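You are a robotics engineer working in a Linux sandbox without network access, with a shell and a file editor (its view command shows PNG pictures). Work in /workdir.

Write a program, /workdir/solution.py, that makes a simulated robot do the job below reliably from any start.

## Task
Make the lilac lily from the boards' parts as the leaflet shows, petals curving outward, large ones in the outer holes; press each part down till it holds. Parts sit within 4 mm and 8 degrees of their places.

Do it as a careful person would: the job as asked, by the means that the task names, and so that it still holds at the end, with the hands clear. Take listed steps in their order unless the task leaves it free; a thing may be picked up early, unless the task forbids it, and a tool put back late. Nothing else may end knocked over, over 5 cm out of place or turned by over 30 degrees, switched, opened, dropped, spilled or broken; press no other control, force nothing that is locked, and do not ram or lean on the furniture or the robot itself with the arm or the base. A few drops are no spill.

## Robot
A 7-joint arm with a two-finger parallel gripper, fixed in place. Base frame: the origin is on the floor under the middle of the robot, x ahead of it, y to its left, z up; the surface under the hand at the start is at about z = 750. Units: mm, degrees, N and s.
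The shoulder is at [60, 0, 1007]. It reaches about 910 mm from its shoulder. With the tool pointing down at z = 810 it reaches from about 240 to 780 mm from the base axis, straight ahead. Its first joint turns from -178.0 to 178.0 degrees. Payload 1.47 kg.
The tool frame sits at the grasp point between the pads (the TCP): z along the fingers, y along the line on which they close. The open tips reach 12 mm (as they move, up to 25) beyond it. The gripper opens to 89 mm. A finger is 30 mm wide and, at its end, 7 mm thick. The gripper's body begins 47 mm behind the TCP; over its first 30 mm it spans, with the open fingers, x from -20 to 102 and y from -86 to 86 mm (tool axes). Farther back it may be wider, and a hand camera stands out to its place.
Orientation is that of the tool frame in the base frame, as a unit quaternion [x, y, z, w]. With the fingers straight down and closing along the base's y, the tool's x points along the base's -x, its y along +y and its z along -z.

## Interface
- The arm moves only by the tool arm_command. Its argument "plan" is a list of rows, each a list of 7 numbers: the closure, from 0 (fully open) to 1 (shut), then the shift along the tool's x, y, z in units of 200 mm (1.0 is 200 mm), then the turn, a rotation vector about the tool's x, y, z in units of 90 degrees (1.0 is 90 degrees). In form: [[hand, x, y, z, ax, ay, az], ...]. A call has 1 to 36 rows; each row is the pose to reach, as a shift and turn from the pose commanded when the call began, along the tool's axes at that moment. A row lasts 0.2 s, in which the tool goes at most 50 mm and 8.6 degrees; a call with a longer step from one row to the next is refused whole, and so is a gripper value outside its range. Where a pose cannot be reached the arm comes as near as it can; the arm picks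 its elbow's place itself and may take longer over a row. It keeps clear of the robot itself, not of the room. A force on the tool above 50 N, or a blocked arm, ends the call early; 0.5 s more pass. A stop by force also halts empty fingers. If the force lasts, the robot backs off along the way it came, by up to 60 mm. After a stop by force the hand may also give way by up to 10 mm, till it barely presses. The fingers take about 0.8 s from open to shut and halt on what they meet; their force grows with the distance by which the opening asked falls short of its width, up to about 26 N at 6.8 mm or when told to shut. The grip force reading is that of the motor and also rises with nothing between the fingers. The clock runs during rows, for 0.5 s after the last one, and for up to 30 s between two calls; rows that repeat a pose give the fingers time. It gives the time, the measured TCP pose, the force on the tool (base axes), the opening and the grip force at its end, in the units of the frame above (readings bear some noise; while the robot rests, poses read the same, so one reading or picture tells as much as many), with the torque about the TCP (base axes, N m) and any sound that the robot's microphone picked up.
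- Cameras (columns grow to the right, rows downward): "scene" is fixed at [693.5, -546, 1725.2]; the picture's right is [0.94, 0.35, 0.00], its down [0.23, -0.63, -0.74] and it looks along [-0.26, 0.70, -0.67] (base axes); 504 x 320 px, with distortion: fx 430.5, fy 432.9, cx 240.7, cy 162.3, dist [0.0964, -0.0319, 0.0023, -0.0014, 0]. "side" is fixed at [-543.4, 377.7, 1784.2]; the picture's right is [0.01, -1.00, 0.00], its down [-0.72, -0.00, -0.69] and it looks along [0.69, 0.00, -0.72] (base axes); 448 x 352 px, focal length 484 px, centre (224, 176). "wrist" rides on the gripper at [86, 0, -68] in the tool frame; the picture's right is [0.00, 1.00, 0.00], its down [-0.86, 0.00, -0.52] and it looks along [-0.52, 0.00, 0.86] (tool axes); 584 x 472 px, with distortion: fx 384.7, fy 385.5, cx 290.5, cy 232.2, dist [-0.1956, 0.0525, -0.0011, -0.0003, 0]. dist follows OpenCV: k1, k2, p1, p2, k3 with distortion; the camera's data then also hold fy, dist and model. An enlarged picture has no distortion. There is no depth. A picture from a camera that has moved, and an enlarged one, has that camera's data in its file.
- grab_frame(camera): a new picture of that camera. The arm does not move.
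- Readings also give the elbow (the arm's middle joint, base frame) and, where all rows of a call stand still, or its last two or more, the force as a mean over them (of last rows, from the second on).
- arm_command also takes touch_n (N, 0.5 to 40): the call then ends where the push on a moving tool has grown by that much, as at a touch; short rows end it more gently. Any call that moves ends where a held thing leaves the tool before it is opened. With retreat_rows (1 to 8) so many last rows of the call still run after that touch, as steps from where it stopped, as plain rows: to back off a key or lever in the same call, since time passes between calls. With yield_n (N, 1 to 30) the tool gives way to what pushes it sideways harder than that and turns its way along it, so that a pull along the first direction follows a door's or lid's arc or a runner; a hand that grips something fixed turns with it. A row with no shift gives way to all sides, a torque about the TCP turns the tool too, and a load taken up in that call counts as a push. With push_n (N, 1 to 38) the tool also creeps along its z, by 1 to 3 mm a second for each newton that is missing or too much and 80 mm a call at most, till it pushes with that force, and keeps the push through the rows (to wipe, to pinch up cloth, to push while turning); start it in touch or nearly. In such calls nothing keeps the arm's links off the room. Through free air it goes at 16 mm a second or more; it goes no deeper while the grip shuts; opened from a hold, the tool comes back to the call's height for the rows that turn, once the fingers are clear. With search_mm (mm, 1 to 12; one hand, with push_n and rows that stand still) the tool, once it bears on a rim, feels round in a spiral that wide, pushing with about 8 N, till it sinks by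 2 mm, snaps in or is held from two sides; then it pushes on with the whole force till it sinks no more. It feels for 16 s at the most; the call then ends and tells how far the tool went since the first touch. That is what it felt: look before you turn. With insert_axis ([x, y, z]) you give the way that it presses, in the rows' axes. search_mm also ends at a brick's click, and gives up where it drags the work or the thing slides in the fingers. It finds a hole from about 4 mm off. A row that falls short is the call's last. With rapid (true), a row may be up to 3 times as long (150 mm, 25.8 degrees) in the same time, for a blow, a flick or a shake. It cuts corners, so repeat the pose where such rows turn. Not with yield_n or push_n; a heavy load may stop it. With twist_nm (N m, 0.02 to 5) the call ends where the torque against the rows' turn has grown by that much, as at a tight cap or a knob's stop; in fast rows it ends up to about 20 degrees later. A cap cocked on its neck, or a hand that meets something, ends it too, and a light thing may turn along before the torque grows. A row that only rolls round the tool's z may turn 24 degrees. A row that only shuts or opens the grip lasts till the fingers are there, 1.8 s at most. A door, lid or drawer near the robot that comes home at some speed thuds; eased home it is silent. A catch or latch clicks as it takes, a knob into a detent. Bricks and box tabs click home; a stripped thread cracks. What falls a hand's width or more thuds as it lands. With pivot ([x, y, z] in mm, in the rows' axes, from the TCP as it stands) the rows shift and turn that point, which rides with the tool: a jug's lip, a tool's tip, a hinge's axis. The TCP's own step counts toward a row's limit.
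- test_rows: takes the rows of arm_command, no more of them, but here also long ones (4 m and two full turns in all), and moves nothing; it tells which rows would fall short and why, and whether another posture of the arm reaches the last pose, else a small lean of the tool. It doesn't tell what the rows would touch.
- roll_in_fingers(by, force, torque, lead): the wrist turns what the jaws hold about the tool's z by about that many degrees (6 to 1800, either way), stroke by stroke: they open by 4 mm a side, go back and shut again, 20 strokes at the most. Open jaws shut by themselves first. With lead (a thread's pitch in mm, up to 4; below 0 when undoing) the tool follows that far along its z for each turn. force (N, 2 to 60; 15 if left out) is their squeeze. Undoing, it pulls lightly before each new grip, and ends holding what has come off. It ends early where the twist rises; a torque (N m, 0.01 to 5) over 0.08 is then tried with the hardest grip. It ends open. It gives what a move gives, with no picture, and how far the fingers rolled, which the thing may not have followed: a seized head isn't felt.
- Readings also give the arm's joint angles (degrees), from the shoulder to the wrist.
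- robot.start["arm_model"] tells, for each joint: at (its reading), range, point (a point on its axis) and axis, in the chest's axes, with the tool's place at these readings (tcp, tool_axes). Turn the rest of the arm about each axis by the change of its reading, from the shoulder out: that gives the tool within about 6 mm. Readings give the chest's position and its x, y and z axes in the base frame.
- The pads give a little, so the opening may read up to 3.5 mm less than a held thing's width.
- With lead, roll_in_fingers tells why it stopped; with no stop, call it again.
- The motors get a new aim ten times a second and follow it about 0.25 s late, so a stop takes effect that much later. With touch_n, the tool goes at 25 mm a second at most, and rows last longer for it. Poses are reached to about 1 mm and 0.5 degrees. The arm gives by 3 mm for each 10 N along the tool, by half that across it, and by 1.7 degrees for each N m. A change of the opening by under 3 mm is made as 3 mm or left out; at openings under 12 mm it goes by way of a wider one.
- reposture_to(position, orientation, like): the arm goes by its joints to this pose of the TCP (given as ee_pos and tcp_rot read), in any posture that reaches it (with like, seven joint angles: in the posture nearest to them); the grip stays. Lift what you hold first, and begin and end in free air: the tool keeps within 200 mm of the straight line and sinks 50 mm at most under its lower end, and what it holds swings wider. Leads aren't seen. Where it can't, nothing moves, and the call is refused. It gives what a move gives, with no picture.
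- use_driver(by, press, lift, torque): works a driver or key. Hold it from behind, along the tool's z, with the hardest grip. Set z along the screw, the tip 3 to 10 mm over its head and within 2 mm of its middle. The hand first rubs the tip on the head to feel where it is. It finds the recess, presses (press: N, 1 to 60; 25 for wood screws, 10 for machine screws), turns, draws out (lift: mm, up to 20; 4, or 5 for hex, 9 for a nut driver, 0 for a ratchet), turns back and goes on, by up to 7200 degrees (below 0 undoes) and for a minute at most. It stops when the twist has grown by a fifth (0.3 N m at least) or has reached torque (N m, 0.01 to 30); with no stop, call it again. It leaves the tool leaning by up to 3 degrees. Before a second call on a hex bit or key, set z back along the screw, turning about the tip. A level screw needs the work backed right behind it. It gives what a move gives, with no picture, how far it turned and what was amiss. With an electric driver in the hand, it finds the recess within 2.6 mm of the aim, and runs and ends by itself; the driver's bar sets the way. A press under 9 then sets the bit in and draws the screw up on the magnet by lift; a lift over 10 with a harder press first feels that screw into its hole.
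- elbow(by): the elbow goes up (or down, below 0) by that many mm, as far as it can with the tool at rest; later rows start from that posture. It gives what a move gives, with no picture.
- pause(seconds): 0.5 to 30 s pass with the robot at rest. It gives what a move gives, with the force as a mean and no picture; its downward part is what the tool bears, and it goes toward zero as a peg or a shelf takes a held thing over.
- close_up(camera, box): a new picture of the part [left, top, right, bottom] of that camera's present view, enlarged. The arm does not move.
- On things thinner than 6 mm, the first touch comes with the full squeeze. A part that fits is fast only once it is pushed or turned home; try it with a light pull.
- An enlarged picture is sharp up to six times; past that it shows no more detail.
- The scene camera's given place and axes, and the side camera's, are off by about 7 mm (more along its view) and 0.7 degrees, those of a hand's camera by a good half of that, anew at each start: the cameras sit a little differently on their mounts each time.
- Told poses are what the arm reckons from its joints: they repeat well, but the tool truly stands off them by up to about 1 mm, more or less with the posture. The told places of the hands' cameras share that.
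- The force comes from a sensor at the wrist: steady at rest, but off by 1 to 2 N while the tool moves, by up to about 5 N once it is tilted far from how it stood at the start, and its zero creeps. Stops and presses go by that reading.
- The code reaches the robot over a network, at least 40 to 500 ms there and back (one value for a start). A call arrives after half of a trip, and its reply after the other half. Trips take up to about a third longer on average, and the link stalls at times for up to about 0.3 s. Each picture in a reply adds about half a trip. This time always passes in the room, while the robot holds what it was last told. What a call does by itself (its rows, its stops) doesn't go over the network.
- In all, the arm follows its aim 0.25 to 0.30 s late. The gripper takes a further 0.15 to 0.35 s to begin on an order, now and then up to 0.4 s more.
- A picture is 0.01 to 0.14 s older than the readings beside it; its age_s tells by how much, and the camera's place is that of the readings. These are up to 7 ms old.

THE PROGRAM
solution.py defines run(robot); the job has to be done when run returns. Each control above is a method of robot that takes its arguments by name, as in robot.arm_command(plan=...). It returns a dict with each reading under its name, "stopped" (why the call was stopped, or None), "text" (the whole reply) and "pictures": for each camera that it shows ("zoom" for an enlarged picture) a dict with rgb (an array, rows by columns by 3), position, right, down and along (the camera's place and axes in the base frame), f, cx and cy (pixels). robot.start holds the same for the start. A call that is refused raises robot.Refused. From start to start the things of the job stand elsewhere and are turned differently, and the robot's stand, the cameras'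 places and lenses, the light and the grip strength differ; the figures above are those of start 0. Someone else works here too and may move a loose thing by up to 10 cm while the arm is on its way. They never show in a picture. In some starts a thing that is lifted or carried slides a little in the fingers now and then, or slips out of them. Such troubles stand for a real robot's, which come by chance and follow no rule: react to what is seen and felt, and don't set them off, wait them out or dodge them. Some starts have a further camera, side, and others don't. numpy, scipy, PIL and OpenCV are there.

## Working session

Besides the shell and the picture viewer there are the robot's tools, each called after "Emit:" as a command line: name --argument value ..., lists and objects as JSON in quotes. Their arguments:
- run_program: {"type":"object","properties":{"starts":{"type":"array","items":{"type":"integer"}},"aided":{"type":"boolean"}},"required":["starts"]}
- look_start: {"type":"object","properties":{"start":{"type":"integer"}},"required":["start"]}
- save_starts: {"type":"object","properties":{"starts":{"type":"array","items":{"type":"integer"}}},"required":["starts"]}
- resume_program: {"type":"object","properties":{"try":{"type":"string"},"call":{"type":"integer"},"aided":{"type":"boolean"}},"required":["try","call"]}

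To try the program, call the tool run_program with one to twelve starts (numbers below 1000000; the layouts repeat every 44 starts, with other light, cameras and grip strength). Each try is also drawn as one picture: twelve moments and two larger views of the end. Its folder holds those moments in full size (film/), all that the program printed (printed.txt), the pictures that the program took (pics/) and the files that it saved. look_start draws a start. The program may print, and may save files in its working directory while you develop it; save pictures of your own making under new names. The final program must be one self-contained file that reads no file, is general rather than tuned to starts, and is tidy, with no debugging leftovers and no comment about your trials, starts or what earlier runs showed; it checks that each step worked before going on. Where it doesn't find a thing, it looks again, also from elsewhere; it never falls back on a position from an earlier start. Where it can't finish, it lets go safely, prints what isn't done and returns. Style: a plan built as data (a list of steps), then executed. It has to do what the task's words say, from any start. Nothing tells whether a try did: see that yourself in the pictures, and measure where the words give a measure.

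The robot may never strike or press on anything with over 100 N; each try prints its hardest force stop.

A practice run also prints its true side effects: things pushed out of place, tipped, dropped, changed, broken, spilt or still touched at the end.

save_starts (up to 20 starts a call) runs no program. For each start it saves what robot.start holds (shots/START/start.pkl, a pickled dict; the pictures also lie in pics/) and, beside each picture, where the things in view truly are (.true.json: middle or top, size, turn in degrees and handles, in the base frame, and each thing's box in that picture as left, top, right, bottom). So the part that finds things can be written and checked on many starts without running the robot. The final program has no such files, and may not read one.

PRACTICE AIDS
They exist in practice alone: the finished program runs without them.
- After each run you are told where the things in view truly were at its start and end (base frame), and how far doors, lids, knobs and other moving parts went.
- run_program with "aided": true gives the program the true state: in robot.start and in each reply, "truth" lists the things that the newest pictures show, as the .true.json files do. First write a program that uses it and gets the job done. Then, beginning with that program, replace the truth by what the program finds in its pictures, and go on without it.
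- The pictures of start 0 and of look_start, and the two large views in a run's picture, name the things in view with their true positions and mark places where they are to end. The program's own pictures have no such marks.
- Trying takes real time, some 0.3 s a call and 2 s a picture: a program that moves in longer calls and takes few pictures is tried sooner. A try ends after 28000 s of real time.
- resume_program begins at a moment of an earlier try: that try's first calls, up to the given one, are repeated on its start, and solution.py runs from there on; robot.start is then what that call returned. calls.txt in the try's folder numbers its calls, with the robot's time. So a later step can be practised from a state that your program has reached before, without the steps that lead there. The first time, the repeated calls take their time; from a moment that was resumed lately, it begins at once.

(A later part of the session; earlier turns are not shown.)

```bash
cd /workdir && cat src/80_hands.py src/90_plan.py; cat tools/build.sh; cat dev/trace.py dev/spy.py
```

```text
# ---------------------------------------------------------------- doing it

class Florist:
    """Carries out the steps."""

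    def __init__(self, bench):
        self.bench, self.arm = bench, bench.arm
        self.grip = self.lay_up = None
        self.measured = False
        self.failed_grips, self.placings = [], []

    def carry_out(self, step):
        """Picks and places until a part is home; tells whether it got there."""
        self.failed_grips = []
        for _ in range(24):
            try:
                if not self.bench.held:
                    self.pick_up(self.choose_pick(step))
                if self.put_down(step):
                    return True
            except Setback as setback:
                print(f"{step.part.name}: {setback}")
        return False

    def choose_pick(self, step):
        bench = self.bench
        planners = [Planner(bench, step, part) for part in bench.locate(step.part)]
        for choices in zip(*(planner.destinations(planner.part.pose[2, :3]) for planner in planners)):
            picks = [planner.best_pick(seats, planner.part, self.failed_grips)
                     for planner, seats in zip(planners, choices) if seats]
            if any(picks):
                return min(filter(None, picks), key=lambda pick: pick.cost)
        raise Stuck(f"no {step.part.name} could be {'gripped' if planners else 'found'}")

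    def pick_up(self, pick):
        bench, arm, part = self.bench, self.arm, pick.part
        if not bench.travel(pick.posture):
            self.failed_grips.append(pick.grip)
            raise Setback("there is no way to it")
        bench.open_wide()
        before = part.skin
        match = Fit([part], bench.views(before), bench.things, NUDGED).solve(4)
        if match < part.kind.likely or length(part.skin - before).mean() > 6:
            bench.look_again(part.kind.colour, before.mean(0))
            raise Setback("it was not where it had been seen")
        tool = pick_pose(part, pick.grip)[0]
        sunk = 1.5 - min(hand_height(tool, pick.opening), hand_height(tool, 0.7 * pick.grip.width))
        tool = shift(max(0, sunk) * Z) @ tool
        self.grip, self.lay_up, self.placings = pick.grip, part.pose[2, :3], []
        self.failed_grips.append(pick.grip)
        arm.fingers(pick.opening)
        if not (arm.move(tool @ shift(-35 * Z)) and arm.move(tool, 4, touch_n=5)):
            if length((tool - arm.tool)[:3, 3]) > 3:
                self.lose(part, "the fingers met something")
        arm.fingers(pick.grip.shut)
        arm.rows(np.zeros((3, 6)))
        bench.things.remove(part)
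        bench.held, self.measured = part, bool(pick.seat.depth)
        part.pose, part.tool = arm.tool @ inverse(pick.grip.hold), arm.tool
        for _ in range(2):
            if arm.move(shift(LIFT * Z) @ tool, 10):
                break
        self.check_hold()
        self.failed_grips.pop()

    def feels_part(self):
        return self.arm.opening > 1.5 and self.arm.squeeze > 0.35

    def check_hold(self, also=np.zeros((0, 3))):
        """Makes sure that the part is in the fingers. If it is bound for a hole, measures how it
        sits there, and returns the views, which also show the given points."""
        bench, arm, part = self.bench, self.arm, self.bench.held
        part.follow(arm.tool)
        part.scale = np.clip(arm.opening / self.grip.width, FLATTEST, 1)
        if self.measured:
            expected, views = part.pose, bench.views(np.vstack([part.skin, also]))
            if self.fit_in_hand(views) > part.kind.likely - 0.1 * self.feels_part():
                return views
            part.pose, self.measured = expected, False
            if self.feels_part():
                raise Setback("it sits askew in the fingers")
        if not self.feels_part():
            self.lose(part, "it is not in the fingers")
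        return None

    def fit_in_hand(self, views):
        """The part is squashed between the pads, and may have slid down or swivelled there."""
        bench, arm, part = self.bench, self.arm, self.bench.held
        downhill = np.degrees(np.arctan2(-arm.tool[2, 0], -arm.tool[2, 2]))
        pads = arm.tool @ shift(12 * Z) @ spin(1, downhill)
        slips = [pads @ shift(slide * Z) @ spin(1, swivel) @ inverse(pads) @ part.pose
                 for swivel in (0, 20, -20, 45, -45) for slide in (0, 12)]
        return best_fit(part, slips, views, bench.things, 8, freedom=IN_HAND, pads=pads)

    @property
    def hold(self):
        """The tool's pose as seen from the foot of the held part."""
        return inverse(self.bench.held.foot) @ self.bench.held.tool

    def lose(self, part, why):
        """Lets go, and looks where the part is now."""
        bench = self.bench
        bench.lost_at = np.r_[self.arm.tool[:2, 3], TABLE + 20]
        self.let_go()
        bench.things.remove(part)
        bench.look_again(part.kind.colour, bench.lost_at, 300)
        raise Setback(why)

    def put_down(self, step):
        """Takes the held part home if it can, else to where it can be gripped better."""
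        bench, arm, part = self.bench, self.arm, self.bench.held
        seat = self.carry(step)
        self.line_up(seat)
        snaps, unloaded = arm.snaps, arm.force[2]
        if seat.depth:
            self.insert(seat, unloaded)
        self.lower(seat, 3 * (self.grip.rolls and seat.depth > 0), 4, 3)
        pressed = seat.final and step.press > 0
        if pressed:
            self.press_home(seat, step.press, snaps, unloaded)
        self.let_go()
        if self.inspect(part, seat, pressed) and seat.final:
            bench.flower.append(part)
        return part in bench.flower

    def carry(self, step):
        """Carries the part to the best kind of seat that has not failed too often in this grip."""
        bench = self.bench
        planner = Planner(bench, step, bench.held)
        grip = self.grip._replace(lead=self.hold)
        for rank, seats in enumerate(planner.destinations(self.lay_up)):
            if seats and self.placings.count(rank) < 3 and (self.measured or not seats[0].depth):
                placing = planner.best_placing(seats, grip, self.arm.joints)
                try:
                    if placing and bench.travel(placing.posture):
                        self.placings.append(rank)
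                        return placing.seat
                except Setback:
                    self.check_hold()
                    raise
        raise Stuck(f"there is nowhere to put the {step.part.name}")

    def above(self, seat, height):
        return shift(height * Z) @ seat.pose @ self.hold

    def foot_offset(self, seat):
        return (self.arm.tool @ inverse(self.hold) - seat.pose)[:3, 3]

    def line_up(self, seat):
        """Brings the part over the seat, by pictures that show both."""
        bench, arm = self.bench, self.arm
        base = bench.group(seat.base)
        around = np.vstack([thing.skin for thing in base])
        around = around[length(around - seat.pose[:3, 3]) < 70]
        for _ in range(4):
            arm.move(self.above(seat, seat.depth + HOVER), 5, touch_n=4)
            views = self.check_hold(around)
            if not seat.depth:
                return
            Fit(base, views, bench.things, SETTLED).solve(4)
            goal = self.above(seat, seat.depth + HOVER)
            if length((goal - arm.tool)[:3, 3]) < 5 and turn_between(goal, arm.tool) < 5:
                return
        self.back_out(seat, "it could not be lined up")

    def lower(self, seat, height, force, step):
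        """Goes down to a height over the seat, or to a touch; tells whether it got there."""
        self.arm.move_by((height - self.foot_offset(seat)[2]) * Z, step, touch_n=force)
        return self.foot_offset(seat)[2] < height + 2

    def insert(self, seat, unloaded):
        """Starts the part on its way in, feeling for the hole if need be, and looks that it is in."""
        arm = self.arm
        arm.move(self.above(seat, seat.depth + 4), 10)
        if not self.lower(seat, seat.depth - 9, 3, 1.5):
            arm.press(6, unloaded, search_mm=4)
        self.check_hold()
        offset = self.foot_offset(seat)
        if offset[2] > seat.depth - 4 or length(offset[:2]) > 6:
            self.back_out(seat, "it did not find the hole")

    def press_home(self, seat, force, snaps, unloaded):
        """Presses till the part snaps in; if nothing is heard, tries it with a light pull."""
        arm = self.arm
        for more in (0, 8):
            if arm.snaps == snaps:
                arm.press(force + more, unloaded)
        pressed = arm.tool
        if arm.snaps == snaps:
            if arm.move_by(8 * Z, 1, touch_n=5):
                self.back_out(seat, "it did not snap in")
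            arm.move(pressed, 3)

    def back_out(self, seat, why):
        self.arm.move_by((seat.depth + HOVER + 20 - self.foot_offset(seat)[2]) * Z, 10)
        raise Setback(why)

    def let_go(self):
        """Opens the fingers and draws the hand back till it is clear."""
        bench, arm, part = self.bench, self.arm, self.bench.held
        if part:
            part.pose, part.scale = arm.tool @ inverse(self.hold), 1.0
            bench.things.append(part)
            bench.held = None
        arm.fingers(max(arm.asked, release_opening(self.grip)))
        arm.move(arm.aim @ shift(-bench.space().way_out(arm.tool, arm.opening) * Z), 12)

    def inspect(self, part, seat, pressed):
        """Looks where a part has ended up that was let go on a seat; tells whether it sits there."""
        bench, rest = self.bench, seat.pose
        spot, released = apply(rest, part.kind.shape.middle), part.pose
        bench.open_wide()
        views = bench.views(np.vstack([surroundings(spot, 75), part.skin]))
        if coloured_share(views, part.kind.colour, part.skin)[1].mean() < 1.7:
            views = bench.look_at(spot, 230, views)
        Fit(bench.group(seat.base), views, bench.things, SETTLED).solve(3)
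        poses = [rest, released] + [rest @ spin(2, yaw) for yaw in range(20, 360, 20) if seat.depth]
        if best_fit(part, poses, views, bench.things) < part.kind.likely + 0.2:
            if pressed:
                part.pose = rest
            else:
                bench.things.remove(part)
                bench.lost_at = spot
                bench.look_again(part.kind.colour, spot, 300)
                found = [other for other in bench.loose_parts() if other.kind is part.kind
                         and length(other.middle - spot) < 10]
                if not found:
                    return False
                part.pose, bench.things[bench.things.index(found[0])] = found[0].pose, part
        return length((part.pose - rest)[:3, 3]) < 4 and between(part.pose[:3, 2], Z) < 8



# ---------------------------------------------------------------- the plan

# A part goes on a base, in one of the places (spot on the base, turn from the thing it is facing),
# goes on or in by depth, and is pressed with so many newtons till it snaps; with 0, it slides home.
Step = namedtuple("Step", "part base facing places depth press")


def any_turn(height, every=15):
    return [(height * Z, yaw) for yaw in range(0, 360, every)]


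def curving_outward(radius, first):
    return [(spot, heading(spot) - 90) for spot in ring(radius, first, 20.5)]


PLAN = [Step(STEM, HOLDER, HOLDER, any_turn(20), 30, 22),
        Step(LEAVES, STEM, STEM, any_turn(75), 65, 0),
        Step(CALYX, STEM, LEAVES, any_turn(126, 60), 14, 26),
        *[Step(LARGE, CALYX, CALYX, curving_outward(16.5, 90), 17.5, 16)] * 3,
        *[Step(SMALL, CALYX, CALYX, curving_outward(10.5, 30), 17.5, 16)] * 3,
        Step(STAMENS, CALYX, CALYX, any_turn(20.5), 17.5, 16)]


def run(robot):
    bench = Bench(robot, [step.part for step in PLAN])
    florist = Florist(bench)
    remaining = list(PLAN)
    try:
        bench.take_stock()
        while remaining and florist.carry_out(remaining[0]):
            remaining.pop(0)
    except (Setback, Stuck) as setback:
        print(setback)
    if remaining:
        print("Not done:", ", ".join(step.part.name for step in remaining))
    else:
        print("The lily is complete.")
#!/bin/bash
# build.sh [limit_s] [extra files]: development build with logging; "final" for the clean file
cd /workdir
if [ "$1" = final ]; then cat src/*.py > solution.py; else L=${1:-2400}; shift; (cat src/*.py dev/spy.py; echo "_LIMIT=$L"; cat dev/trace.py "$@") > solution.py; fi
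python -m py_compile solution.py && wc -l solution.py

_NAME={'holder':'stem holder','petal board':'petal board','stem board':'stem board','stem':'taped lily','leaf pair':'leaf pair','calyx':'calyx','large petal':'large lily','small petal':'small lily','stamen bunch':'lily stamen'}
def _err(th):
    c=th.kind.shape.corners;m=(c.min(0)+c.max(0))/2
    if th.kind.freedom is FLAT:m[2]=c[:,2].max()/2
    c=apply(th.pose,m);t=[t for t in _SPY[0].last if _NAME[th.kind.name] in t['name']]
    o='%s@%s'%(th.kind.name,np.round(th.pose[:3,3],1))
    if not t:return o+' tilt %.0f yaw %.0f'%(between(th.pose[:3,2],Z),heading(th.pose[:3,0]))
    t=min(t,key=lambda t:length(c-t['centre']))
    return o+' err%s tilt %.0f/%.0f yaw %.0f/%.0f'%(c-t['centre'],between(th.pose[:3,2],Z),t['tilt'],heading(th.pose[:3,0]),t['yaw'])
_SPY=[];_B=[]
def _state():
    b=_B[0];return [(t.kind.name,t.pose.copy(),t.tool,t.scale) for t in b.things+([b.held] if b.held else [])]
def _wrap(cls,name,after=None,before=None):
    f=getattr(cls,name)
    def g(self,*a,**k):
        if before:log('>',name,before(self,*a,**k))
        t=_time.process_time();r=f(self,*a,**k);t=_time.process_time()-t
        if after:log('<',name,after(self,r,*a,**k),'cpu %.1f'%t if t>1.5 else '')
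        if _B:
            b=_B[0];_pickle.dump((_NOW[0],{c.name:c.mount.copy() for c in [b.wrist]+b.fixed},_state(),[b.things.index(t) for t in b.flower],[b.masts,b.leaflet] if name=='take_stock' else None,inverse(b.held.tool)@b.held.pose if b.held else None),_ST);_ST.flush()
        return r
    setattr(cls,name,g)
_ST=open('states.pkl','wb')
_solve=Fit.solve
import sys as _sys
def _s(self,*a):
    r=_solve(self,*a);c=_sys._getframe(1).f_code.co_name
    if c not in('recognise','best_fit','discover','<genexpr>','<listcomp>'):log('    fit',c,'%.2f'%r,self.motion[:6],'sc %.2f'%self.things[0].scale,_err(self.things[-1]))
    return r
Fit.solve=_s
_bf=best_fit
def best_fit(t,*a,**k):
    r=_bf(t,*a,**k);log('    fit',_sys._getframe(1).f_code.co_name,'%.2f'%r,'sc %.2f'%t.scale,_err(t));return r
_wrap(Bench,'take_stock',lambda s,r:'%s\n      '%[untwist(c.mount) for c in [s.wrist]+s.fixed]+'\n      '.join(map(_err,s.things)))
_wrap(Bench,'look_again',lambda s,r,c,*a:'\n      '.join(_err(t) for t in s.loose_parts() if t.kind.colour is c),lambda s,*a:a[1:])
_wrap(Florist,'choose_pick',lambda s,p,*a:'%s cost %.0f/%.0f up %s hold %s z %s w %.1f open %.0f tilt %.0f'%(_err(p.part),p.cost,p.grip.cost,100*p.part.pose[2,:3],p.grip.hold[:3,3],100*p.grip.hold[:3,2],p.grip.width,p.opening,between(pick_pose(p.part,p.grip)[0][:3,2],-Z)))
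_wrap(Florist,'check_hold',lambda s,r,*a:untwist(inverse(s.bench.held.tool)@s.bench.held.pose@s.grip.hold))
_wrap(Florist,'line_up',None,lambda s,seat:'%s %s final=%s up %s yaw %.0f'%(seat.base.kind.name,seat.spot,seat.final,100*seat.turn[2,:3],heading(seat.turn[:3,0])))
_wrap(Florist,'lower',lambda s,r,seat,*a:'%s h %.1f'%(r,s.foot_offset(seat)[2]))
_wrap(Florist,'insert',lambda s,r,seat,*a:s.foot_offset(seat))
_wrap(Florist,'inspect',lambda s,r,part,seat,*a:'%s %s up %s'%(r,untwist(inverse(seat.pose)@part.pose),100*part.pose[2,:3]))
_wrap(Florist,'carry_out',lambda s,r,st:'======== %s %s'%(st.part.name,r))
_print=print
def print(*a):_print('%d %.0fs'%tuple(_NOW),*a);log('PRINT',*a)
_init=Bench.__init__
def _i(s,*a):_init(s,*a);_B.append(s)
Bench.__init__=_i
_run=run
def run(robot):
    _SPY.append(Spy(robot))
    try:_run(_SPY[0])
    except _Enough:print('time limit')


# ---- development only
import pickle as _pickle, time as _time
np.set_printoptions(precision=1,suppress=True,linewidth=200)
_LOG=open('log.txt','w');_NOW=[0,0]
def log(*a):_LOG.write('%4d %6.1f '%tuple(_NOW)+' '.join(('%.2f'%x if isinstance(x,float) else str(x)) for x in a)+'\n');_LOG.flush()
class _Enough(Exception):pass
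class Spy:
    def __init__(s,robot):
        s.r=robot;s.Refused=robot.Refused;s.start=dict(robot.start);s.truth={};s.last=[];s.f=open('replies.pkl','wb')
        if 'wrist' not in s.start.get('pictures',{}):
            s.start['pictures']={c:robot.grab_frame(camera=c)['pictures'][c] for c in ('wrist','scene','side')}
        s.keep('start',{},s.start)
    def keep(s,name,kw,r):
        _pickle.dump((name,kw,dict(r)),s.f);s.f.flush()
        T=r.get('truth') or [];s.last=T+[t for t in s.last if all(t['name']!=u['name'] or ('petal' in t['name'] and 'lily' in t['name'] and length(np.subtract(t['centre'],u['centre']))>25) for u in T)][:40]
    def __getattr__(s,name):
        def call(**kw):
            t=_NOW[1]
            if t>_LIMIT:raise _Enough()
            try:r=getattr(s.r,name)(**kw)
            except s.Refused as e:
                log('  ! refused',name,str(e)[:150],np.array(kw.get('like',[])),'from',s.q);_pickle.dump((name,kw,str(e)),s.f);raise
            _NOW[0]+=1;_NOW[1]=r.get('time_s',t);s.keep(name,kw,r)
            if name=='reposture_to':log('  . swing',np.array(r['joint angles']),'dq %.0f'%abs(np.array(kw['like'])-s.q).max(),'dt %.1f'%(_NOW[1]-t),'off %.0f'%abs(np.array(kw['like'])-r['joint angles']).max(),r['stopped'] or '')
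            if name=='arm_command':log('  . rows',len(kw['plan']),{k:v for k,v in kw.items() if k not in('plan','insert_axis')},np.array(r['ee_pos']),'F',np.array(r['ft_force']),'w',r['gripper_width'],r['gripper_force'],r.get('heard') or '',(r['stopped'] or '')[:60],'SHORT' if 'out of reach' in r['text'] else '')
            if 'joint angles' in r:s.q=np.array(r['joint angles'])
            return r
        if name=='q':return np.array(s.start['joint angles'])
        return call
```

View /workdir/start0/pics/000_scene.png

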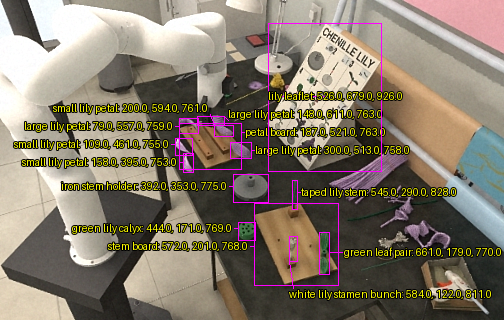

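```bash
cd /workdir && cat tools/tr.py tools/ov.py tools/ed.py dev/plantest.py dev/boardfit.py; ls runs | tail -20; nproc; df -h /workdir | tail -1
```

```text
# tr.py RUN... : one line per transfer
import sys,re,glob
for run in sys.argv[1:]:
  for d in sorted(glob.glob(f'/workdir/runs/{run}')):
    print('==',d.split('/')[-1]);o='';nw=0
    for l in open(d+'/log.txt'):
        m=re.match(r' *(\d+) +([\d.]+) (.*)',l)
        if not m:continue
        n=m[1];t=re.sub(r' +',' ',m[3]).replace('[ ','[').replace(' ]',']').strip()
        I=lambda s:' '.join('%.0f'%float(x) for x in s.split()).replace('-0','0')
        if t.startswith('< choose_pick'):
            if o:print(o)
            g=re.search(r'choose_pick (\w+).*cost (\d+).* up \[(.*?)\] hold \[(.*?)\] z.* w (\S+) open \S+ tilt (\d+)',t)
            o=f'{n} {g[1]} c{g[2]} up[{I(g[3])}] h[{I(g[4])}] w{g[5]} t{g[6]}:';nw=0;last=None
        elif t.startswith('. rows'):
            w=re.search(r' w (\S+) (\S+)',t);last='%.1f/%.1f'%(float(w[1]),float(w[2]))
            F=max(abs(float(x)) for x in re.search(r'F \[(.*?)\]',t)[1].split())
            if 'search_mm' in t:o+=' SEARCH'
            elif 'push_n' in t:o+=' press'
            elif F>7:o+=' F%.0f@%s'%(F,n)
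            for k in ('snap','pop','thud','left the'):
                if k in t:o+=' '+k.upper()[:4]
        elif t.startswith('. swing') and 'stopped' in t:o+=' SWINGSTOP@'+n
        elif t.startswith('fit fit_in_hand'):fit=t.split()[2][1:]
        elif t.startswith('< check_hold'):
            h=[float(x) for x in re.search(r'\[(.*?)\]',t)[1].split()]
            if nw==0 or max(abs(a-b) for a,b in zip(h,h0))>3:o+=f' {last} m{globals().get("fit","")} [{I(" ".join(map(str,h)))}]';h0=h
            nw=1;fit=''
        elif t.startswith('> line_up'):
            o+=f' |{n} '+('HOME' if 'True' in t else 'STAND' if re.search(r'(9.5|19.5)\] final',t) else 'REST')
        elif t.startswith('< inspect'):o+=' => '+t.split()[2][0]+' up[%s]'%I(re.search(r'up \[(.*?)\]',t)[1])
        elif t.startswith('PRINT'):o+=f' !{n}'+t[5:]
        elif t.startswith('< carry_out'):o+=' ***%ss'%m[2]
    print(o)
# ov.py cols scale run:calls ...  -> pictures with the model outlines as believed just after each
exec(open('/workdir/dev/off.py').read())
K={k.name:k for k in (HOLDER,PETAL_BOARD,STEM_BOARD,*GRIP_MAKERS)}
def states(run):
    f=open(path(run)+'/states.pkl','rb');o=[]
    while True:
        try:o.append(pickle.load(f))
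        except Exception:return o
def things(st):
    o=[]
    for n,p,pi,sc in st[2]:t=Thing(K[n],p);t.tool,t.scale=pi,sc;o.append(t)
    return o
class Replay:
    def __init__(s,R,i):s.start=R[0][2];s.r=R[i][2]
    def close_up(s,**k):return s.r
def state_at(R,S,i):
    while i+1<len(R) and R[i+1][0]=='close_up':i+=1
    return ([s for s in S if s[0]==i][-1:] or [s for s in S if s[0]<i][-1:] or S[:1])[0]
def view_at(R,S,i,mounts=None):
    arm=Arm(Replay(R,i));arm.read(next(R[j][2] for j in range(i,-1,-1) if 'gripper_width' in R[j][2]),np.eye(4))
    c=Camera(arm,R[i][1]['camera']);c.mount=(mounts or state_at(R,S,i)[1])[c.name];p=R[i][2]['pictures']['zoom'];P=camera_pose(p)
    d=P[:3,:3]@unit(np.r_[(np.array(p['rgb'].shape[1::-1])/2-[p['cx'],p['cy']])/p['f'],1]);L=S[0][4][1]
    spot=P[:3,3]+d*min(1900 if c.fixed else 450,(790-P[2,3])/min(d[2],-.01))
    v=c.view(spot[None],np.c_[L,np.full(len(L),12)]);v.arm=arm;return v
if __name__=='__main__':
  ims=[]
  for a in sys.argv[3:]:
    run,c=a.split(':');R=replies(run);S=states(run)
    for i in [i for p in c.split(',') for i in range(int(p.split('-')[0]),int(p.split('-')[-1])+1)]:
        if i<len(R) and R[i][0]=='close_up':
            v=view_at(R,S,i);im=overlay(v,things(state_at(R,S,i)))
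            cv2.drawContours(im,cv2.findContours(v.hidden,cv2.RETR_LIST,cv2.CHAIN_APPROX_NONE)[0],-1,(0,160,255),1)
            ims.append((f'{run} {i}',im))
  sheet(ims,cols=int(sys.argv[1]),sc=float(sys.argv[2]))
def sub(p,a,b):
    p='/workdir/'+(p if '/' in p else __import__('glob').glob('/workdir/src/'+p+'*')[0][9:])
    s=open(p).read()
    assert s.count(a)==1,(p,s.count(a),a)
    open(p,'w').write(s.replace(a,b))
def cut(p,a,b,new):
    "replace from marker a up to (not including) marker b (None: the end)"
    p='/workdir/'+(p if '/' in p else __import__('glob').glob('/workdir/src/'+p+'*')[0][9:])
    s=open(p).read()
    assert s.count(a)==1,(p,s.count(a),a)
    i=s.index(a);j=len(s) if b is None else s.index(b,i+1)
    open(p,'w').write(s[:i]+new+s[j:])
exec(open('/workdir/dev/off.py').read())
class A:joints=np.array([30,0,0,90,0,90,0.])
def load(s):
    m,l,T=pickle.load(open(f'/workdir/dev/scene{s}.pkl','rb'));K={k.name:k for k in (HOLDER,PETAL_BOARD,STEM_BOARD,*GRIP_MAKERS)}
    b=Bench.__new__(Bench);b.arm=A();b.things=[Thing(K[n],p) for n,p in T];b.flower=[b.things[2]];b.held=None
    if not any(t.kind is STAMENS for t in b.things):b.things.append(Thing(STAMENS,b.things[1].pose@shift([70,-40,8])))
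    b.masts=np.zeros((0,3));b.leaflet=apply(l@spin(0,-30),Shape().box((-152,-5,0),(152,10,420),12).skin);return b
if __name__=='__main__':
  for s in sys.argv[1:]:
    b=load(s);print('==',s,'holder at %.0f'%length(b.flower[0].pose[:2,3]))
    for step in PLAN:
        out=step.part.name[:5]
        for it in range(4):
            t0=time.time();P=[Planner(b,step,p) for p in b.loose_parts() if p.kind is step.part];pk=None
            for lists in zip(*(p.destinations(p.part.pose[2,:3]) for p in P)):
                r=[(p.best_pick(S,p.part),p,S) for p,S in zip(P,lists) if S];r=[x for x in r if x[0]]
                if r:pk,p,S=min(r,key=lambda x:x[0].cost);break
            if not pk:out+=' | FAIL %s %.1fs'%([np.round(p.part.pose[2,:3],2).tolist() for p in P],time.time()-t0);break
            pl=p.best_placing(S,pk.grip,pk.posture);tool,w=pick_pose(pk.part,pk.grip);t2=pl.seat.pose@pk.grip.lead
            out+=' | %s c%.0f g%.0f w%.0f tilt %.0f>%.0f room %.0f,%.0f %.1fs'%('HOME' if pl.seat.final else pl.seat.base.kind.name[:4] if pl.seat.depth else 'rest%d'%pl.seat.spot[2],pk.cost,pk.grip.cost,pk.grip.width,between(tool[:3,2],-Z),between(t2[:3,2],-Z),p.space.hand_gap(tool,w+8),p.space.hand_room(t2,pk.grip.width+8),time.time()-t0)
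            pk.part.pose=pl.seat.pose
            if not pl.seat.depth and pk.part.kind in BLADES:
                u=np.array([.9,-.26,.34] if pk.part.kind is LARGE else [.84,-.5,.22])*[np.sign(pk.part.pose[2,0]+1e-6),1,1];pk.part.pose=about(pk.part.middle,aligning(pk.part.pose[:3,:3]@u,Z))@pk.part.pose;pk.part.pose[2,3]+=TABLE-pk.part.skin[:,2].min()
            b.arm.joints=pl.posture
            if pl.seat.final:b.flower.append(pk.part);break
        if 'FAIL' in out or step.part in BLADES or time.time()-t0>3:print(out,flush=True)
__name__='x';exec(open('/workdir/tools/ov.py').read())
import re
def shape(z0):return Shape().box((-120,-75,z0),(120,75,8),5).box((-87,3,8),(87,27,26)).box((-87,-57,8),(87,-33,26)).drilled(list(product((-75,0,75),(15,-45),[24.5])))
KS=[PETAL_BOARD._replace(shape=shape(z)) for z in (6,3,0)]
for run in sys.argv[1:]:
    R=replies(run);S=states(run)
    for l in open(path(run)+'/log.txt'):
        if 'fit line_up' in l and 'petal board' in l:
            i=int(l.split()[0]);V=[view_at(R,S,j) for j in (i-2,i-1,i)];T=things(state_at(R,S,i));o=''
            for v in V:v.hidden|=cv2.dilate(v.silhouette(T[-1]),None,iterations=4)
            for k in KS:
                t=Thing(k,T[0].pose.copy());t.pose[2,3]=750;m=Fit([t],V,T[1:-1]).solve(6)
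                o+=' | %.2f %s %s'%(m,' '.join('%2.0f'%(100*(f:=Fit([t],[v],T[1:-1]),f.equations(1))[0].match) for v in V),(t.pose-T[0].pose)[:2,3])
            print(run[9:],i,o)
021_start17
021_start23
022_start0
023_start0
023_start23
024_start0
024_start13
024_start17
024_start23
025_start0
025_start13
025_start17
025_start23
026_start0
026_start13
026_start17
026_start23
rep_0
rep_17
rep_23
2
/dev/vda        252G  4.6G   77G   6% /
```

```bash
cd /workdir && cat dev/off.py dev/replay.py && OMP_NUM_THREADS=1 python tools/ov.py 3 0.8 026_start17:77-79,205-211
```

```text
import sys,glob,time;sys.path.insert(0,'/workdir/tools')
from rp import *
for f in sorted(glob.glob('/workdir/src/*.py')):exec(compile(open(f).read(),f,'exec'))
np.set_printoptions(precision=1,suppress=True,linewidth=200)
NAME={'holder':'stem holder','petal board':'petal board','stem board':'stem board','stem':'taped lily','leaf pair':'leaf pair','calyx':'calyx','large petal':'large lily','small petal':'small lily','stamen bunch':'lily stamen'}
def truths(R):
    T={}
    for n,kw,r in R:
        for t in r.get('truth') or []:T[t['name'],tuple(t['centre'])]=t
    return list(T.values())
def centre(th):
    c=th.kind.shape.corners;m=(c.min(0)+c.max(0))/2
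    if th.kind.freedom is FLAT:m[2]=c[:,2].max()/2
    return apply(th.pose,m)
def err(th,T):
    c=centre(th);t=[t for t in T if NAME[th.kind.name] in t['name']]
    if not t:return np.full(4,np.nan)
    t=min(t,key=lambda t:length(c-t['centre']));return np.r_[c-t['centre'],between(th.pose[:3,2],Z)-t['tilt']]
def overlay(v,things):
    im=v.rgb.clip(0,255).astype(np.uint8).copy()
    for t in things:
        cv2.drawContours(im,cv2.findContours(v.silhouette(t),cv2.RETR_LIST,cv2.CHAIN_APPROX_NONE)[0],-1,(255,0,0),1)
        for p in v.project(apply(t.placing,t.kind.shape.holes))[0]:cv2.circle(im,tuple(np.round(p).astype(int).clip(-999,999)),1,(255,255,0),-1)
    return im
# replay.py RUN : runs the dev build against recorded replies, in runs/rep_<start>
import sys,os,runpy;sys.path.insert(0,'/workdir/tools')
from rp import *
R=replies(sys.argv[1])
class Done(BaseException):pass
class Robot:
    class Refused(Exception):pass
    start=R[0][2];n=0
    def __getattr__(s,name):
        def call(**kw):
            s.n+=1
            if s.n>=len(R) or R[s.n][0]!=name:raise Done()
            return R[s.n][2]
        return call
d='/workdir/runs/rep_'+sys.argv[1].split('start')[-1];os.makedirs(d,exist_ok=True);os.chdir(d)
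try:runpy.run_path('/workdir/solution.py')['run'](Robot())
except Done:pass
```

View /workdir/view/m.png

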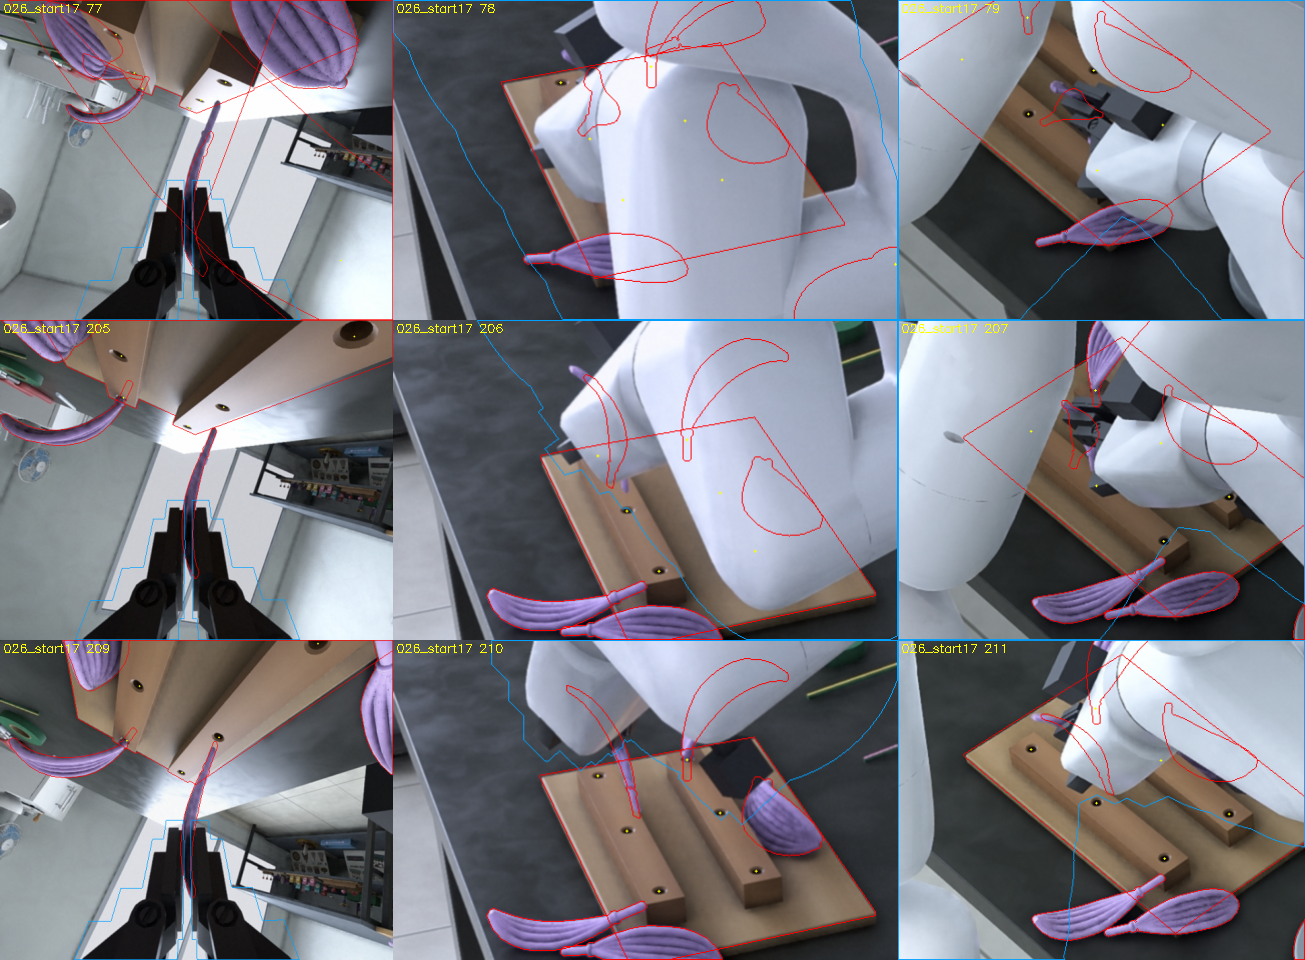

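```bash
cd /workdir && grep -h "fit line_up" runs/02[1-4]_*/log.txt | grep -v board | awk '{print $5}' | tr '\n' ' '; echo; grep -h "fit inspect" runs/02[1-6]_*/log.txt | grep -v "\[.*\] sc" | awk '{print $5, $8}' | tr '\n' ';'; echo; grep -h "fit pick_up" runs/02[1-6]_*/log.txt | awk '{print $5}' | tr '\n' ' '; python tools/tr.py '024*' | cut -c1-260
```

```text
0.68 0.95 0.76 0.86 0.72 0.80 0.03 0.88 0.86 0.85 0.86 0.86 0.87 0.86 0.94 0.88 0.87 0.84 0.90 0.88 0.89 0.89 0.84 0.85 0.93 0.92 0.89 0.84 0.89 0.63 0.67 0.86 0.82 0.83 0.96 0.68 0.82 0.86 0.91 0.78 0.85 0.86 0.86 0.80 0.82 0.71 0.86 0.92 0.93 0.12 0.36 
0.80 stem@[391.9;0.12 leaf;0.06 leaf;0.79 stem@[532.1;0.94 leaf;0.12 leaf;0.09 leaf;0.00 leaf;0.07 leaf;0.04 leaf;0.78 stem@[451.1;0.06 leaf;0.17 leaf;0.03 leaf;0.06 leaf;0.00 leaf;0.11 leaf;0.00 leaf;0.10 leaf;0.21 leaf;0.91 leaf;0.08 leaf;0.15 leaf;0.90 leaf;0.92 leaf;0.91 leaf;0.77 stem@[;0.06 leaf;0.12 leaf;0.89 leaf;0.36 leaf;0.88 leaf;0.05 leaf;0.15 leaf;0.84 leaf;0.02 leaf;0.16 leaf;0.07 leaf;0.12 leaf;0.07 leaf;0.77 stem@[391.7;0.78 stem@[532.4;0.98 leaf;0.88 calyx@[532.8;0.69 large;0.14 large;0.06 large;0.97 large;0.93 large;0.94 large;0.92 large;0.96 large;0.96 large;0.95 large;0.95 large;0.95 large;0.95 large;0.93 large;0.95 large;0.95 large;0.76 stem@[451.2;0.93 leaf;0.91 calyx@[451.;0.75 large;0.96 large;0.92 large;0.88 large;0.31 large;0.16 large;0.08 large;0.40 large;0.84 large;0.91 small;0.77 stem@[;0.93 leaf;0.94 calyx@[;0.20 large;0.95 large;0.73 large;0.46 large;0.95 large;0.75 large;0.81 large;0.05 large;0.34 large;0.92 large;0.14 large;0.86 large;0.91 large;0.62 large;0.82 large;0.86 large;0.87 large;0.73 small;0.76 large;0.86 small;0.09 large;0.83 small;0.53 large;0.80 large;0.44 small;0.74 small;0.89 large;0.94 large;0.77 large;0.92 large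;0.49 small;0.65 large;0.90 small;0.90 large;0.21 small;0.95 small;0.89 large;0.78 small;0.80 large;0.79 large;0.18 small;0.83 small;0.78 small;0.85 small;0.83 large;0.71 small;0.93 large;0.90 small;0.75 small;
0.72 0.94 0.91 0.70 0.94 0.93 0.90 0.83 0.91 0.93 0.70 0.93 0.83 0.93 0.93 0.93 0.83 0.91 0.83 0.90 0.91 0.92 0.92 0.82 0.91 0.90 0.88 0.71 0.90 0.85 0.91 0.91 0.91 0.88 0.82 0.88 0.92 0.85 0.94 0.86 0.93 0.78 0.90 0.71 0.98 0.98 0.85 0.87 0.96 0.95 0.95 0.96 0.94 0.92 0.94 0.93 0.96 0.96 0.96 0.96 0.96 0.95 0.96 0.96 0.96 0.77 0.95 0.91 0.76 0.81 0.79 0.95 0.91 0.79 0.94 0.83 0.90 0.94 0.83 0.84 0.79 0.86 0.89 0.88 0.96 0.93 0.88 0.95 0.93 0.95 0.96 0.95 0.94 0.90 0.95 0.93 0.80 0.85 0.94 0.91 0.94 0.82 0.93 0.93 0.58 0.96 0.92 0.93 0.87 0.93 0.85 0.96 0.84 0.01 0.87 0.83 0.93 0.82 0.81 0.85 0.89 0.95 0.95 0.77 0.96 0.94 0.95 0.89 0.92 0.96 0.82 0.86 0.96 0.90 0.92 0.94 0.79 0.89 0.96 0.92 0.96 0.87 0.89 0.85 0.95 0.83 0.77 0.81 0.88 0.84 0.87 0.95 0.90 0.78 0.96 0.96 0.89 0.05 0.07 0.95 == 024_start0
26 stem c9 up[2 3 100] h[0 0 134] w5.9 t2: 6.0/25.0 m.84 [0 0 0 0 0 0] |39 HOME press SNAP => T up[0 0 100] ***74.5s
57 leaf c14 up[0 1 100] h[0 0 30] w14.0 t0: 12.0/0.8 m.80 [0 -1 0 0 0 0] !84 leaf pair: it is not in the fingers !84 no leaf pair could be gripped !84 Not done: leaf pair, calyx, large petal, large petal, large petal, small petal, small petal, small petal, sta
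== 024_start13
26 stem c8 up[2 2 100] h[0 0 134] w5.9 t2: 6.1/26.1 m.88 [0 -1 -1 0 0 1] |39 HOME press SNAP => T up[0 0 100] ***65.9s
57 leaf c12 up[-1 0 100] h[0 0 30] w14.0 t1: LEFT !82 leaf pair: it is not in the fingers
82 leaf c13 up[1 -1 100] h[0 0 30] w14.0 t1: 12.5/1.3 m.87 [0 -1 0 0 0 0] |95 HOME LEFT SEARCH 12.8/2.0 m.92 [-2 -1 -11 0 0 0] => T up[0 -1 100] ***141.6s
113 calyx c38 up[-81 59 0] h[-7 7 38] w46.0 t46: 45.6/28.0 m.67 [-2 -1 2 0 9 1] |131 HOME 45.6/28.0 m.73 [0 0 1 0 4 1] press SNAP => T up[0 -1 100] ***179.6s
153 large c15 up[0 -6 100] h[0 29 80] w37.3 t4: 17.3/27.8 m.73 [-1 0 1 0 0 0] |169 HOME press SNAP => T up[0 -2 100] ***216.1s
187 large c43 up[68 -40 62] h[19 21 63] w8.8 t5: 7.2/8.3 m [0 0 0 0 0 0] |197 REST => F up[51 -81 30]
213 large c48 up[-43 -64 63] h[0 23 88] w37.3 t39: F7@221 !225 large petal: it sits askew in the fingers |229 REST 5.1/26.1 m.31 [0 0 0 0 0 0] => F up[-22 -90 37]
245 large c43 up[-91 -26 32] h[-19 28 68] w8.0 t3: 7.2/6.1 m [0 0 0 0 0 0] |255 REST => F up[-35 -67 65]
263 large c67 up[-35 -67 65] h[-24 27 70] w7.5 t19: F7@271 8.0/9.3 m [0 0 0 0 0 0] |273 REST => F up[-36 -67 65]
281 large c74 up[-36 -67 65] h[0 -8 62] w36.3 t25: LEFT !304 large petal: it is not in the fingers
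304 large c76 up[-38 -66 65] h[-24 27 70] w7.5 t18: F8@312 7.2/11.0 m.06 [0 0 0 0 0 0] |314 REST => F up[-38 -66 64]
322 large c73 up[-38 -66 64] h[-24 27 70] w7.5 t19: F9@330 7.2/10.0 m [0 0 0 0 0 0] |332 REST => F up[-42 -66 63]
340 large c66 up[-42 -66 63] h[-27 19 66] w7.5 t9: F14@348 7.7/7.2 m [0 0 0 0 0 0] |350 REST => F up[-65 -40 64]
358 large c46 up[-65 -40 64] h[-19 21 63] w8.8 t6: 7.2/6.9 m [0 0 0 0 0 0] |368 REST => F up[-66 -38 64]
376 large c45 up[-66 -38 64] h[-19 21 63] w8.8 t8: 7.2/8.4 m [0 0 0 0 0 0] |386 REST => F up[-65 -40 65]
394 large c47 up[-65 -40 65] h[-19 21 63] w8.8 t7: 7.2/7.7 m [0 0 0 0 0 0] |404 REST => F up[-66 -40 64]
412 large c48 up[-66 -40 64] h[-19 21 63] w8.8 t6: 7.2/7.2 m [0 0 0 0 0 0] |422 REST => F up[-66 -40 63]
430 large c49 up[-66 -40 63] h[-19 21 63] w8.8 t6: 6.1/4.0 m [0 0 0 0 0 0] |440 REST => F up[-67 -40 63]
448 large c49 up[-67 -40 63] h[-19 21 63] w8.8 t6: 7.2/7.1 m [0 0 0 0 0 0] |458 REST => F up[-67 -40 63]
466 large c50 up[-67 -40 63] h[-19 21 63] w8.8 t6: 7.2/7.7 m [0 0 0 0 0 0] |476 REST => F up[-67 -41 62]
484 large c50 up[-67 -41 62] h[-19 21 63] w8.8 t5: 7.2/7.5 m [0 0 0 0 0 0] |494 REST => F up[-67 -40 63]
502 large c49 up[-67 -40 63] h[-19 21 63] w8.8 t6: 7.2/7.5 m [0 0 0 0 0 0] |512 REST !517 time limit
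== 024_start17
26 stem c18 up[2 3 100] h[0 0 135] w6.0 t2: 6.1/26.9 m.89 [0 0 0 0 0 1] |39 HOME press SNAP => T up[0 0 100] ***90.7s
57 leaf c14 up[0 0 100] h[0 0 30] w14.0 t0: 11.9/1.1 m.77 [0 1 -1 0 0 0] |70 HOME => T up[0 2 100] ***124.0s
86 calyx c9 up[-1 -3 100] h[0 0 42] w45.9 t2: 45.9/26.9 m.67 [0 0 0 1 0 -1] |100 HOME press SNAP => T up[0 0 100] ***156.2s
126 large c14 up[-2 -6 100] h[0 25 79] w37.3 t11: 17.3/28.7 m.83 [1 -1 2 1 0 0] |139 HOME press SNAP => T up[0 -1 100] ***198.1s
157 large c47 up[-92 -22 33] h[-22 21 64] w7.9 t2: !176 large petal: the fingers met something
176 large c49 up[-91 -23 33] h[-22 28 69] w8.0 t1: 6.8/9.9 m [0 0 0 0 0 0] |186 REST => F up[-65 -65 39]
194 large c48 up[-65 -65 39] h[-19 21 63] w8.8 t16: 6.8/9.8 m [0 0 0 0 0 0] |204 REST => F up[-52 -64 56]
212 large c78 up[-52 -64 56] h[0 28 88] w37.3 t32: 17.7/28.7 m.80 [0 -1 1 -2 -1 0] |226 HOME press SNAP => T up[1 1 100] ***302.1s
244 large c55 up[-91 -27 32] h[-16 23 62] w9.9 t0: 6.8/8.5 m [0 0 0 0 0 0] |256 REST => F up[-93 -10 34]
272 large c56 up[-54 -39 75] h[-19 28 68] w8.0 t4: 6.8/9.4 m [0 0 0 0 0 0] |283 REST => F up[-10 -69 71]
301 large c40 up[12 -66 74] h[0 36 92] w37.2 t42: 18.7/23.2 m.65 [0 -2 -1 -2 2 4] |316 HOME 18.7/23.5 m.77 [0 -2 0 -5 1 2] press press !332 large petal: it did not snap in |333 HOME 18.0/21.4 m.69 [0 -1 0 -1 3 2] SEARCH 18.0/21.9 m.60 [-1 0 -2 0 7 3] press pre
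380 large c47 up[92 -22 32] h[16 29 66] w10.2 t1: 6.8/8.2 m [0 0 0 0 0 0] |390 REST => F up[80 -53 28]
406 large c91 up[66 -64 39] h[0 17 81] w37.3 t42: 17.7/26.0 m.93 [0 0 2 1 0 0] |421 HOME press SNAP POP => T up[1 -4 100] ***539.6s
439 small c70 up[-83 -51 22] h[-16 6 62] w8.8 t2: 6.1/9.8 m [0 0 0 0 0 0] |451 REST => F up[21 -89 41]
459 small c53 up[21 -89 41] h[0 0 94] w27.1 t37: 12.2/27.8 m.80 [0 0 1 0 0 1] |474 HOME !484 time limit
== 024_start23
26 stem c8 up[2 2 100] h[0 0 135] w6.0 t2: 6.1/27.0 m.93 [0 0 0 0 0 0] |39 HOME press SNAP => T up[0 0 100] ***68.2s
57 leaf c84 up[0 97 25] h[28 23 23] w7.2 t5: 5.1/26.3 m.50 [0 0 0 -3 -1 7] |71 HOME 4.8/26.0 m.58 [-1 -2 1 -6 1 6] SEARCH => T up[0 1 100] ***109.9s
89 calyx c9 up[2 -1 100] h[0 0 42] w45.9 t1: 45.6/0.2 m.87 [0 -1 0 0 1 0] |105 HOME press SNAP => T up[0 0 100] ***143.7s
123 large c41 up[-98 -14 17] h[-19 28 68] w8.0 t2: 7.6/8.5 m [0 0 0 0 0 0] !144 large petal: it is not in the fingers
144 large c48 up[-85 -50 19] h[-16 29 66] w10.2 t20: 7.2/7.7 m [0 0 0 0 0 0] |154 REST => F up[-97 -19 15]
170 large c53 up[-43 -66 62] h[0 30 92] w37.3 t40: 17.3/27.6 m.78 [0 0 2 -3 -1 3] !197 large petal: it is not in the fingers
197 large c50 up[-91 -25 32] h[-19 21 63] w8.8 t1: 7.2/7.8 m.00 [0 0 0 0 0 0] |207 REST => F up[-63 -66 41]
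215 large c52 up[-63 -66 41] h[-19 28 68] w8.0 t23: 7.2/9.4 m [0 0 0 0 0 0] |225 REST => F up[-43 -67 61]
233 large c41 up[-43 -67 61] h[0 23 88] w37.3 t41: 18.1/28.2 m.73 [-4 -1 5 -4 4 2] |246 HOME press press !262 large petal: it did not snap in |263 HOME !267 large petal: it sits askew in the fingers |269 REST => F up[46 -63 63]
285 large c52 up[48 -66 58] h[22 28 69] w8.0 t19: F8@293 8.0/10.8 m [0 0 0 0 0 0] |295 REST => F up[67 -64 37]
303 large c72 up[67 -64 37] h[0 17 81] w37.3 t42: 17.7/24.2 m.91 [0 0 2 0 1 0] |317 HOME SEARCH press SNAP F8@331 => T up[2 -1 100] ***403.5s
337 large c58 up[-92 -25 32] h[-19 21 63] w8.8 t1: 6.8/10.0 m [0 0 0 0 0 0] |351 REST => F up[-46 -65 60]
359 large c47 up[-46 -65 60] h[0 26 87] w37.3 t32: !374 large petal: it sits askew in the fingers |376 REST 6.5/27.6 m.10 [0 0 0 0 0 0] => F up[22 -64 74]
393 large c60 up[-87 -39 30] h[-16 29 66] w10.2 t11: 7.6/7.9 m [0 0 0 0 0 0] |407 REST => F up[-93 -27 25]
424 large c48 up[-62 -68 40] h[-22 21 64] w7.9 t18: F11@432 7.6/8.0 m [0 0 0 0 0 0] |434 REST => F up[-39 -67 63]
442 large c42 up[-39 -67 63] h[0 23 88] w37.3 t39: 18.1/28.4 m.72 [-1 -1 2 -5 1 1] |455 HOME SEARCH !466 large petal: it sits askew in the fingers |467 REST => F up[18 -78 60]
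483 large c62 up[38 -68 62] h[22 28 69] w8.0 t21: !484 time limit
```

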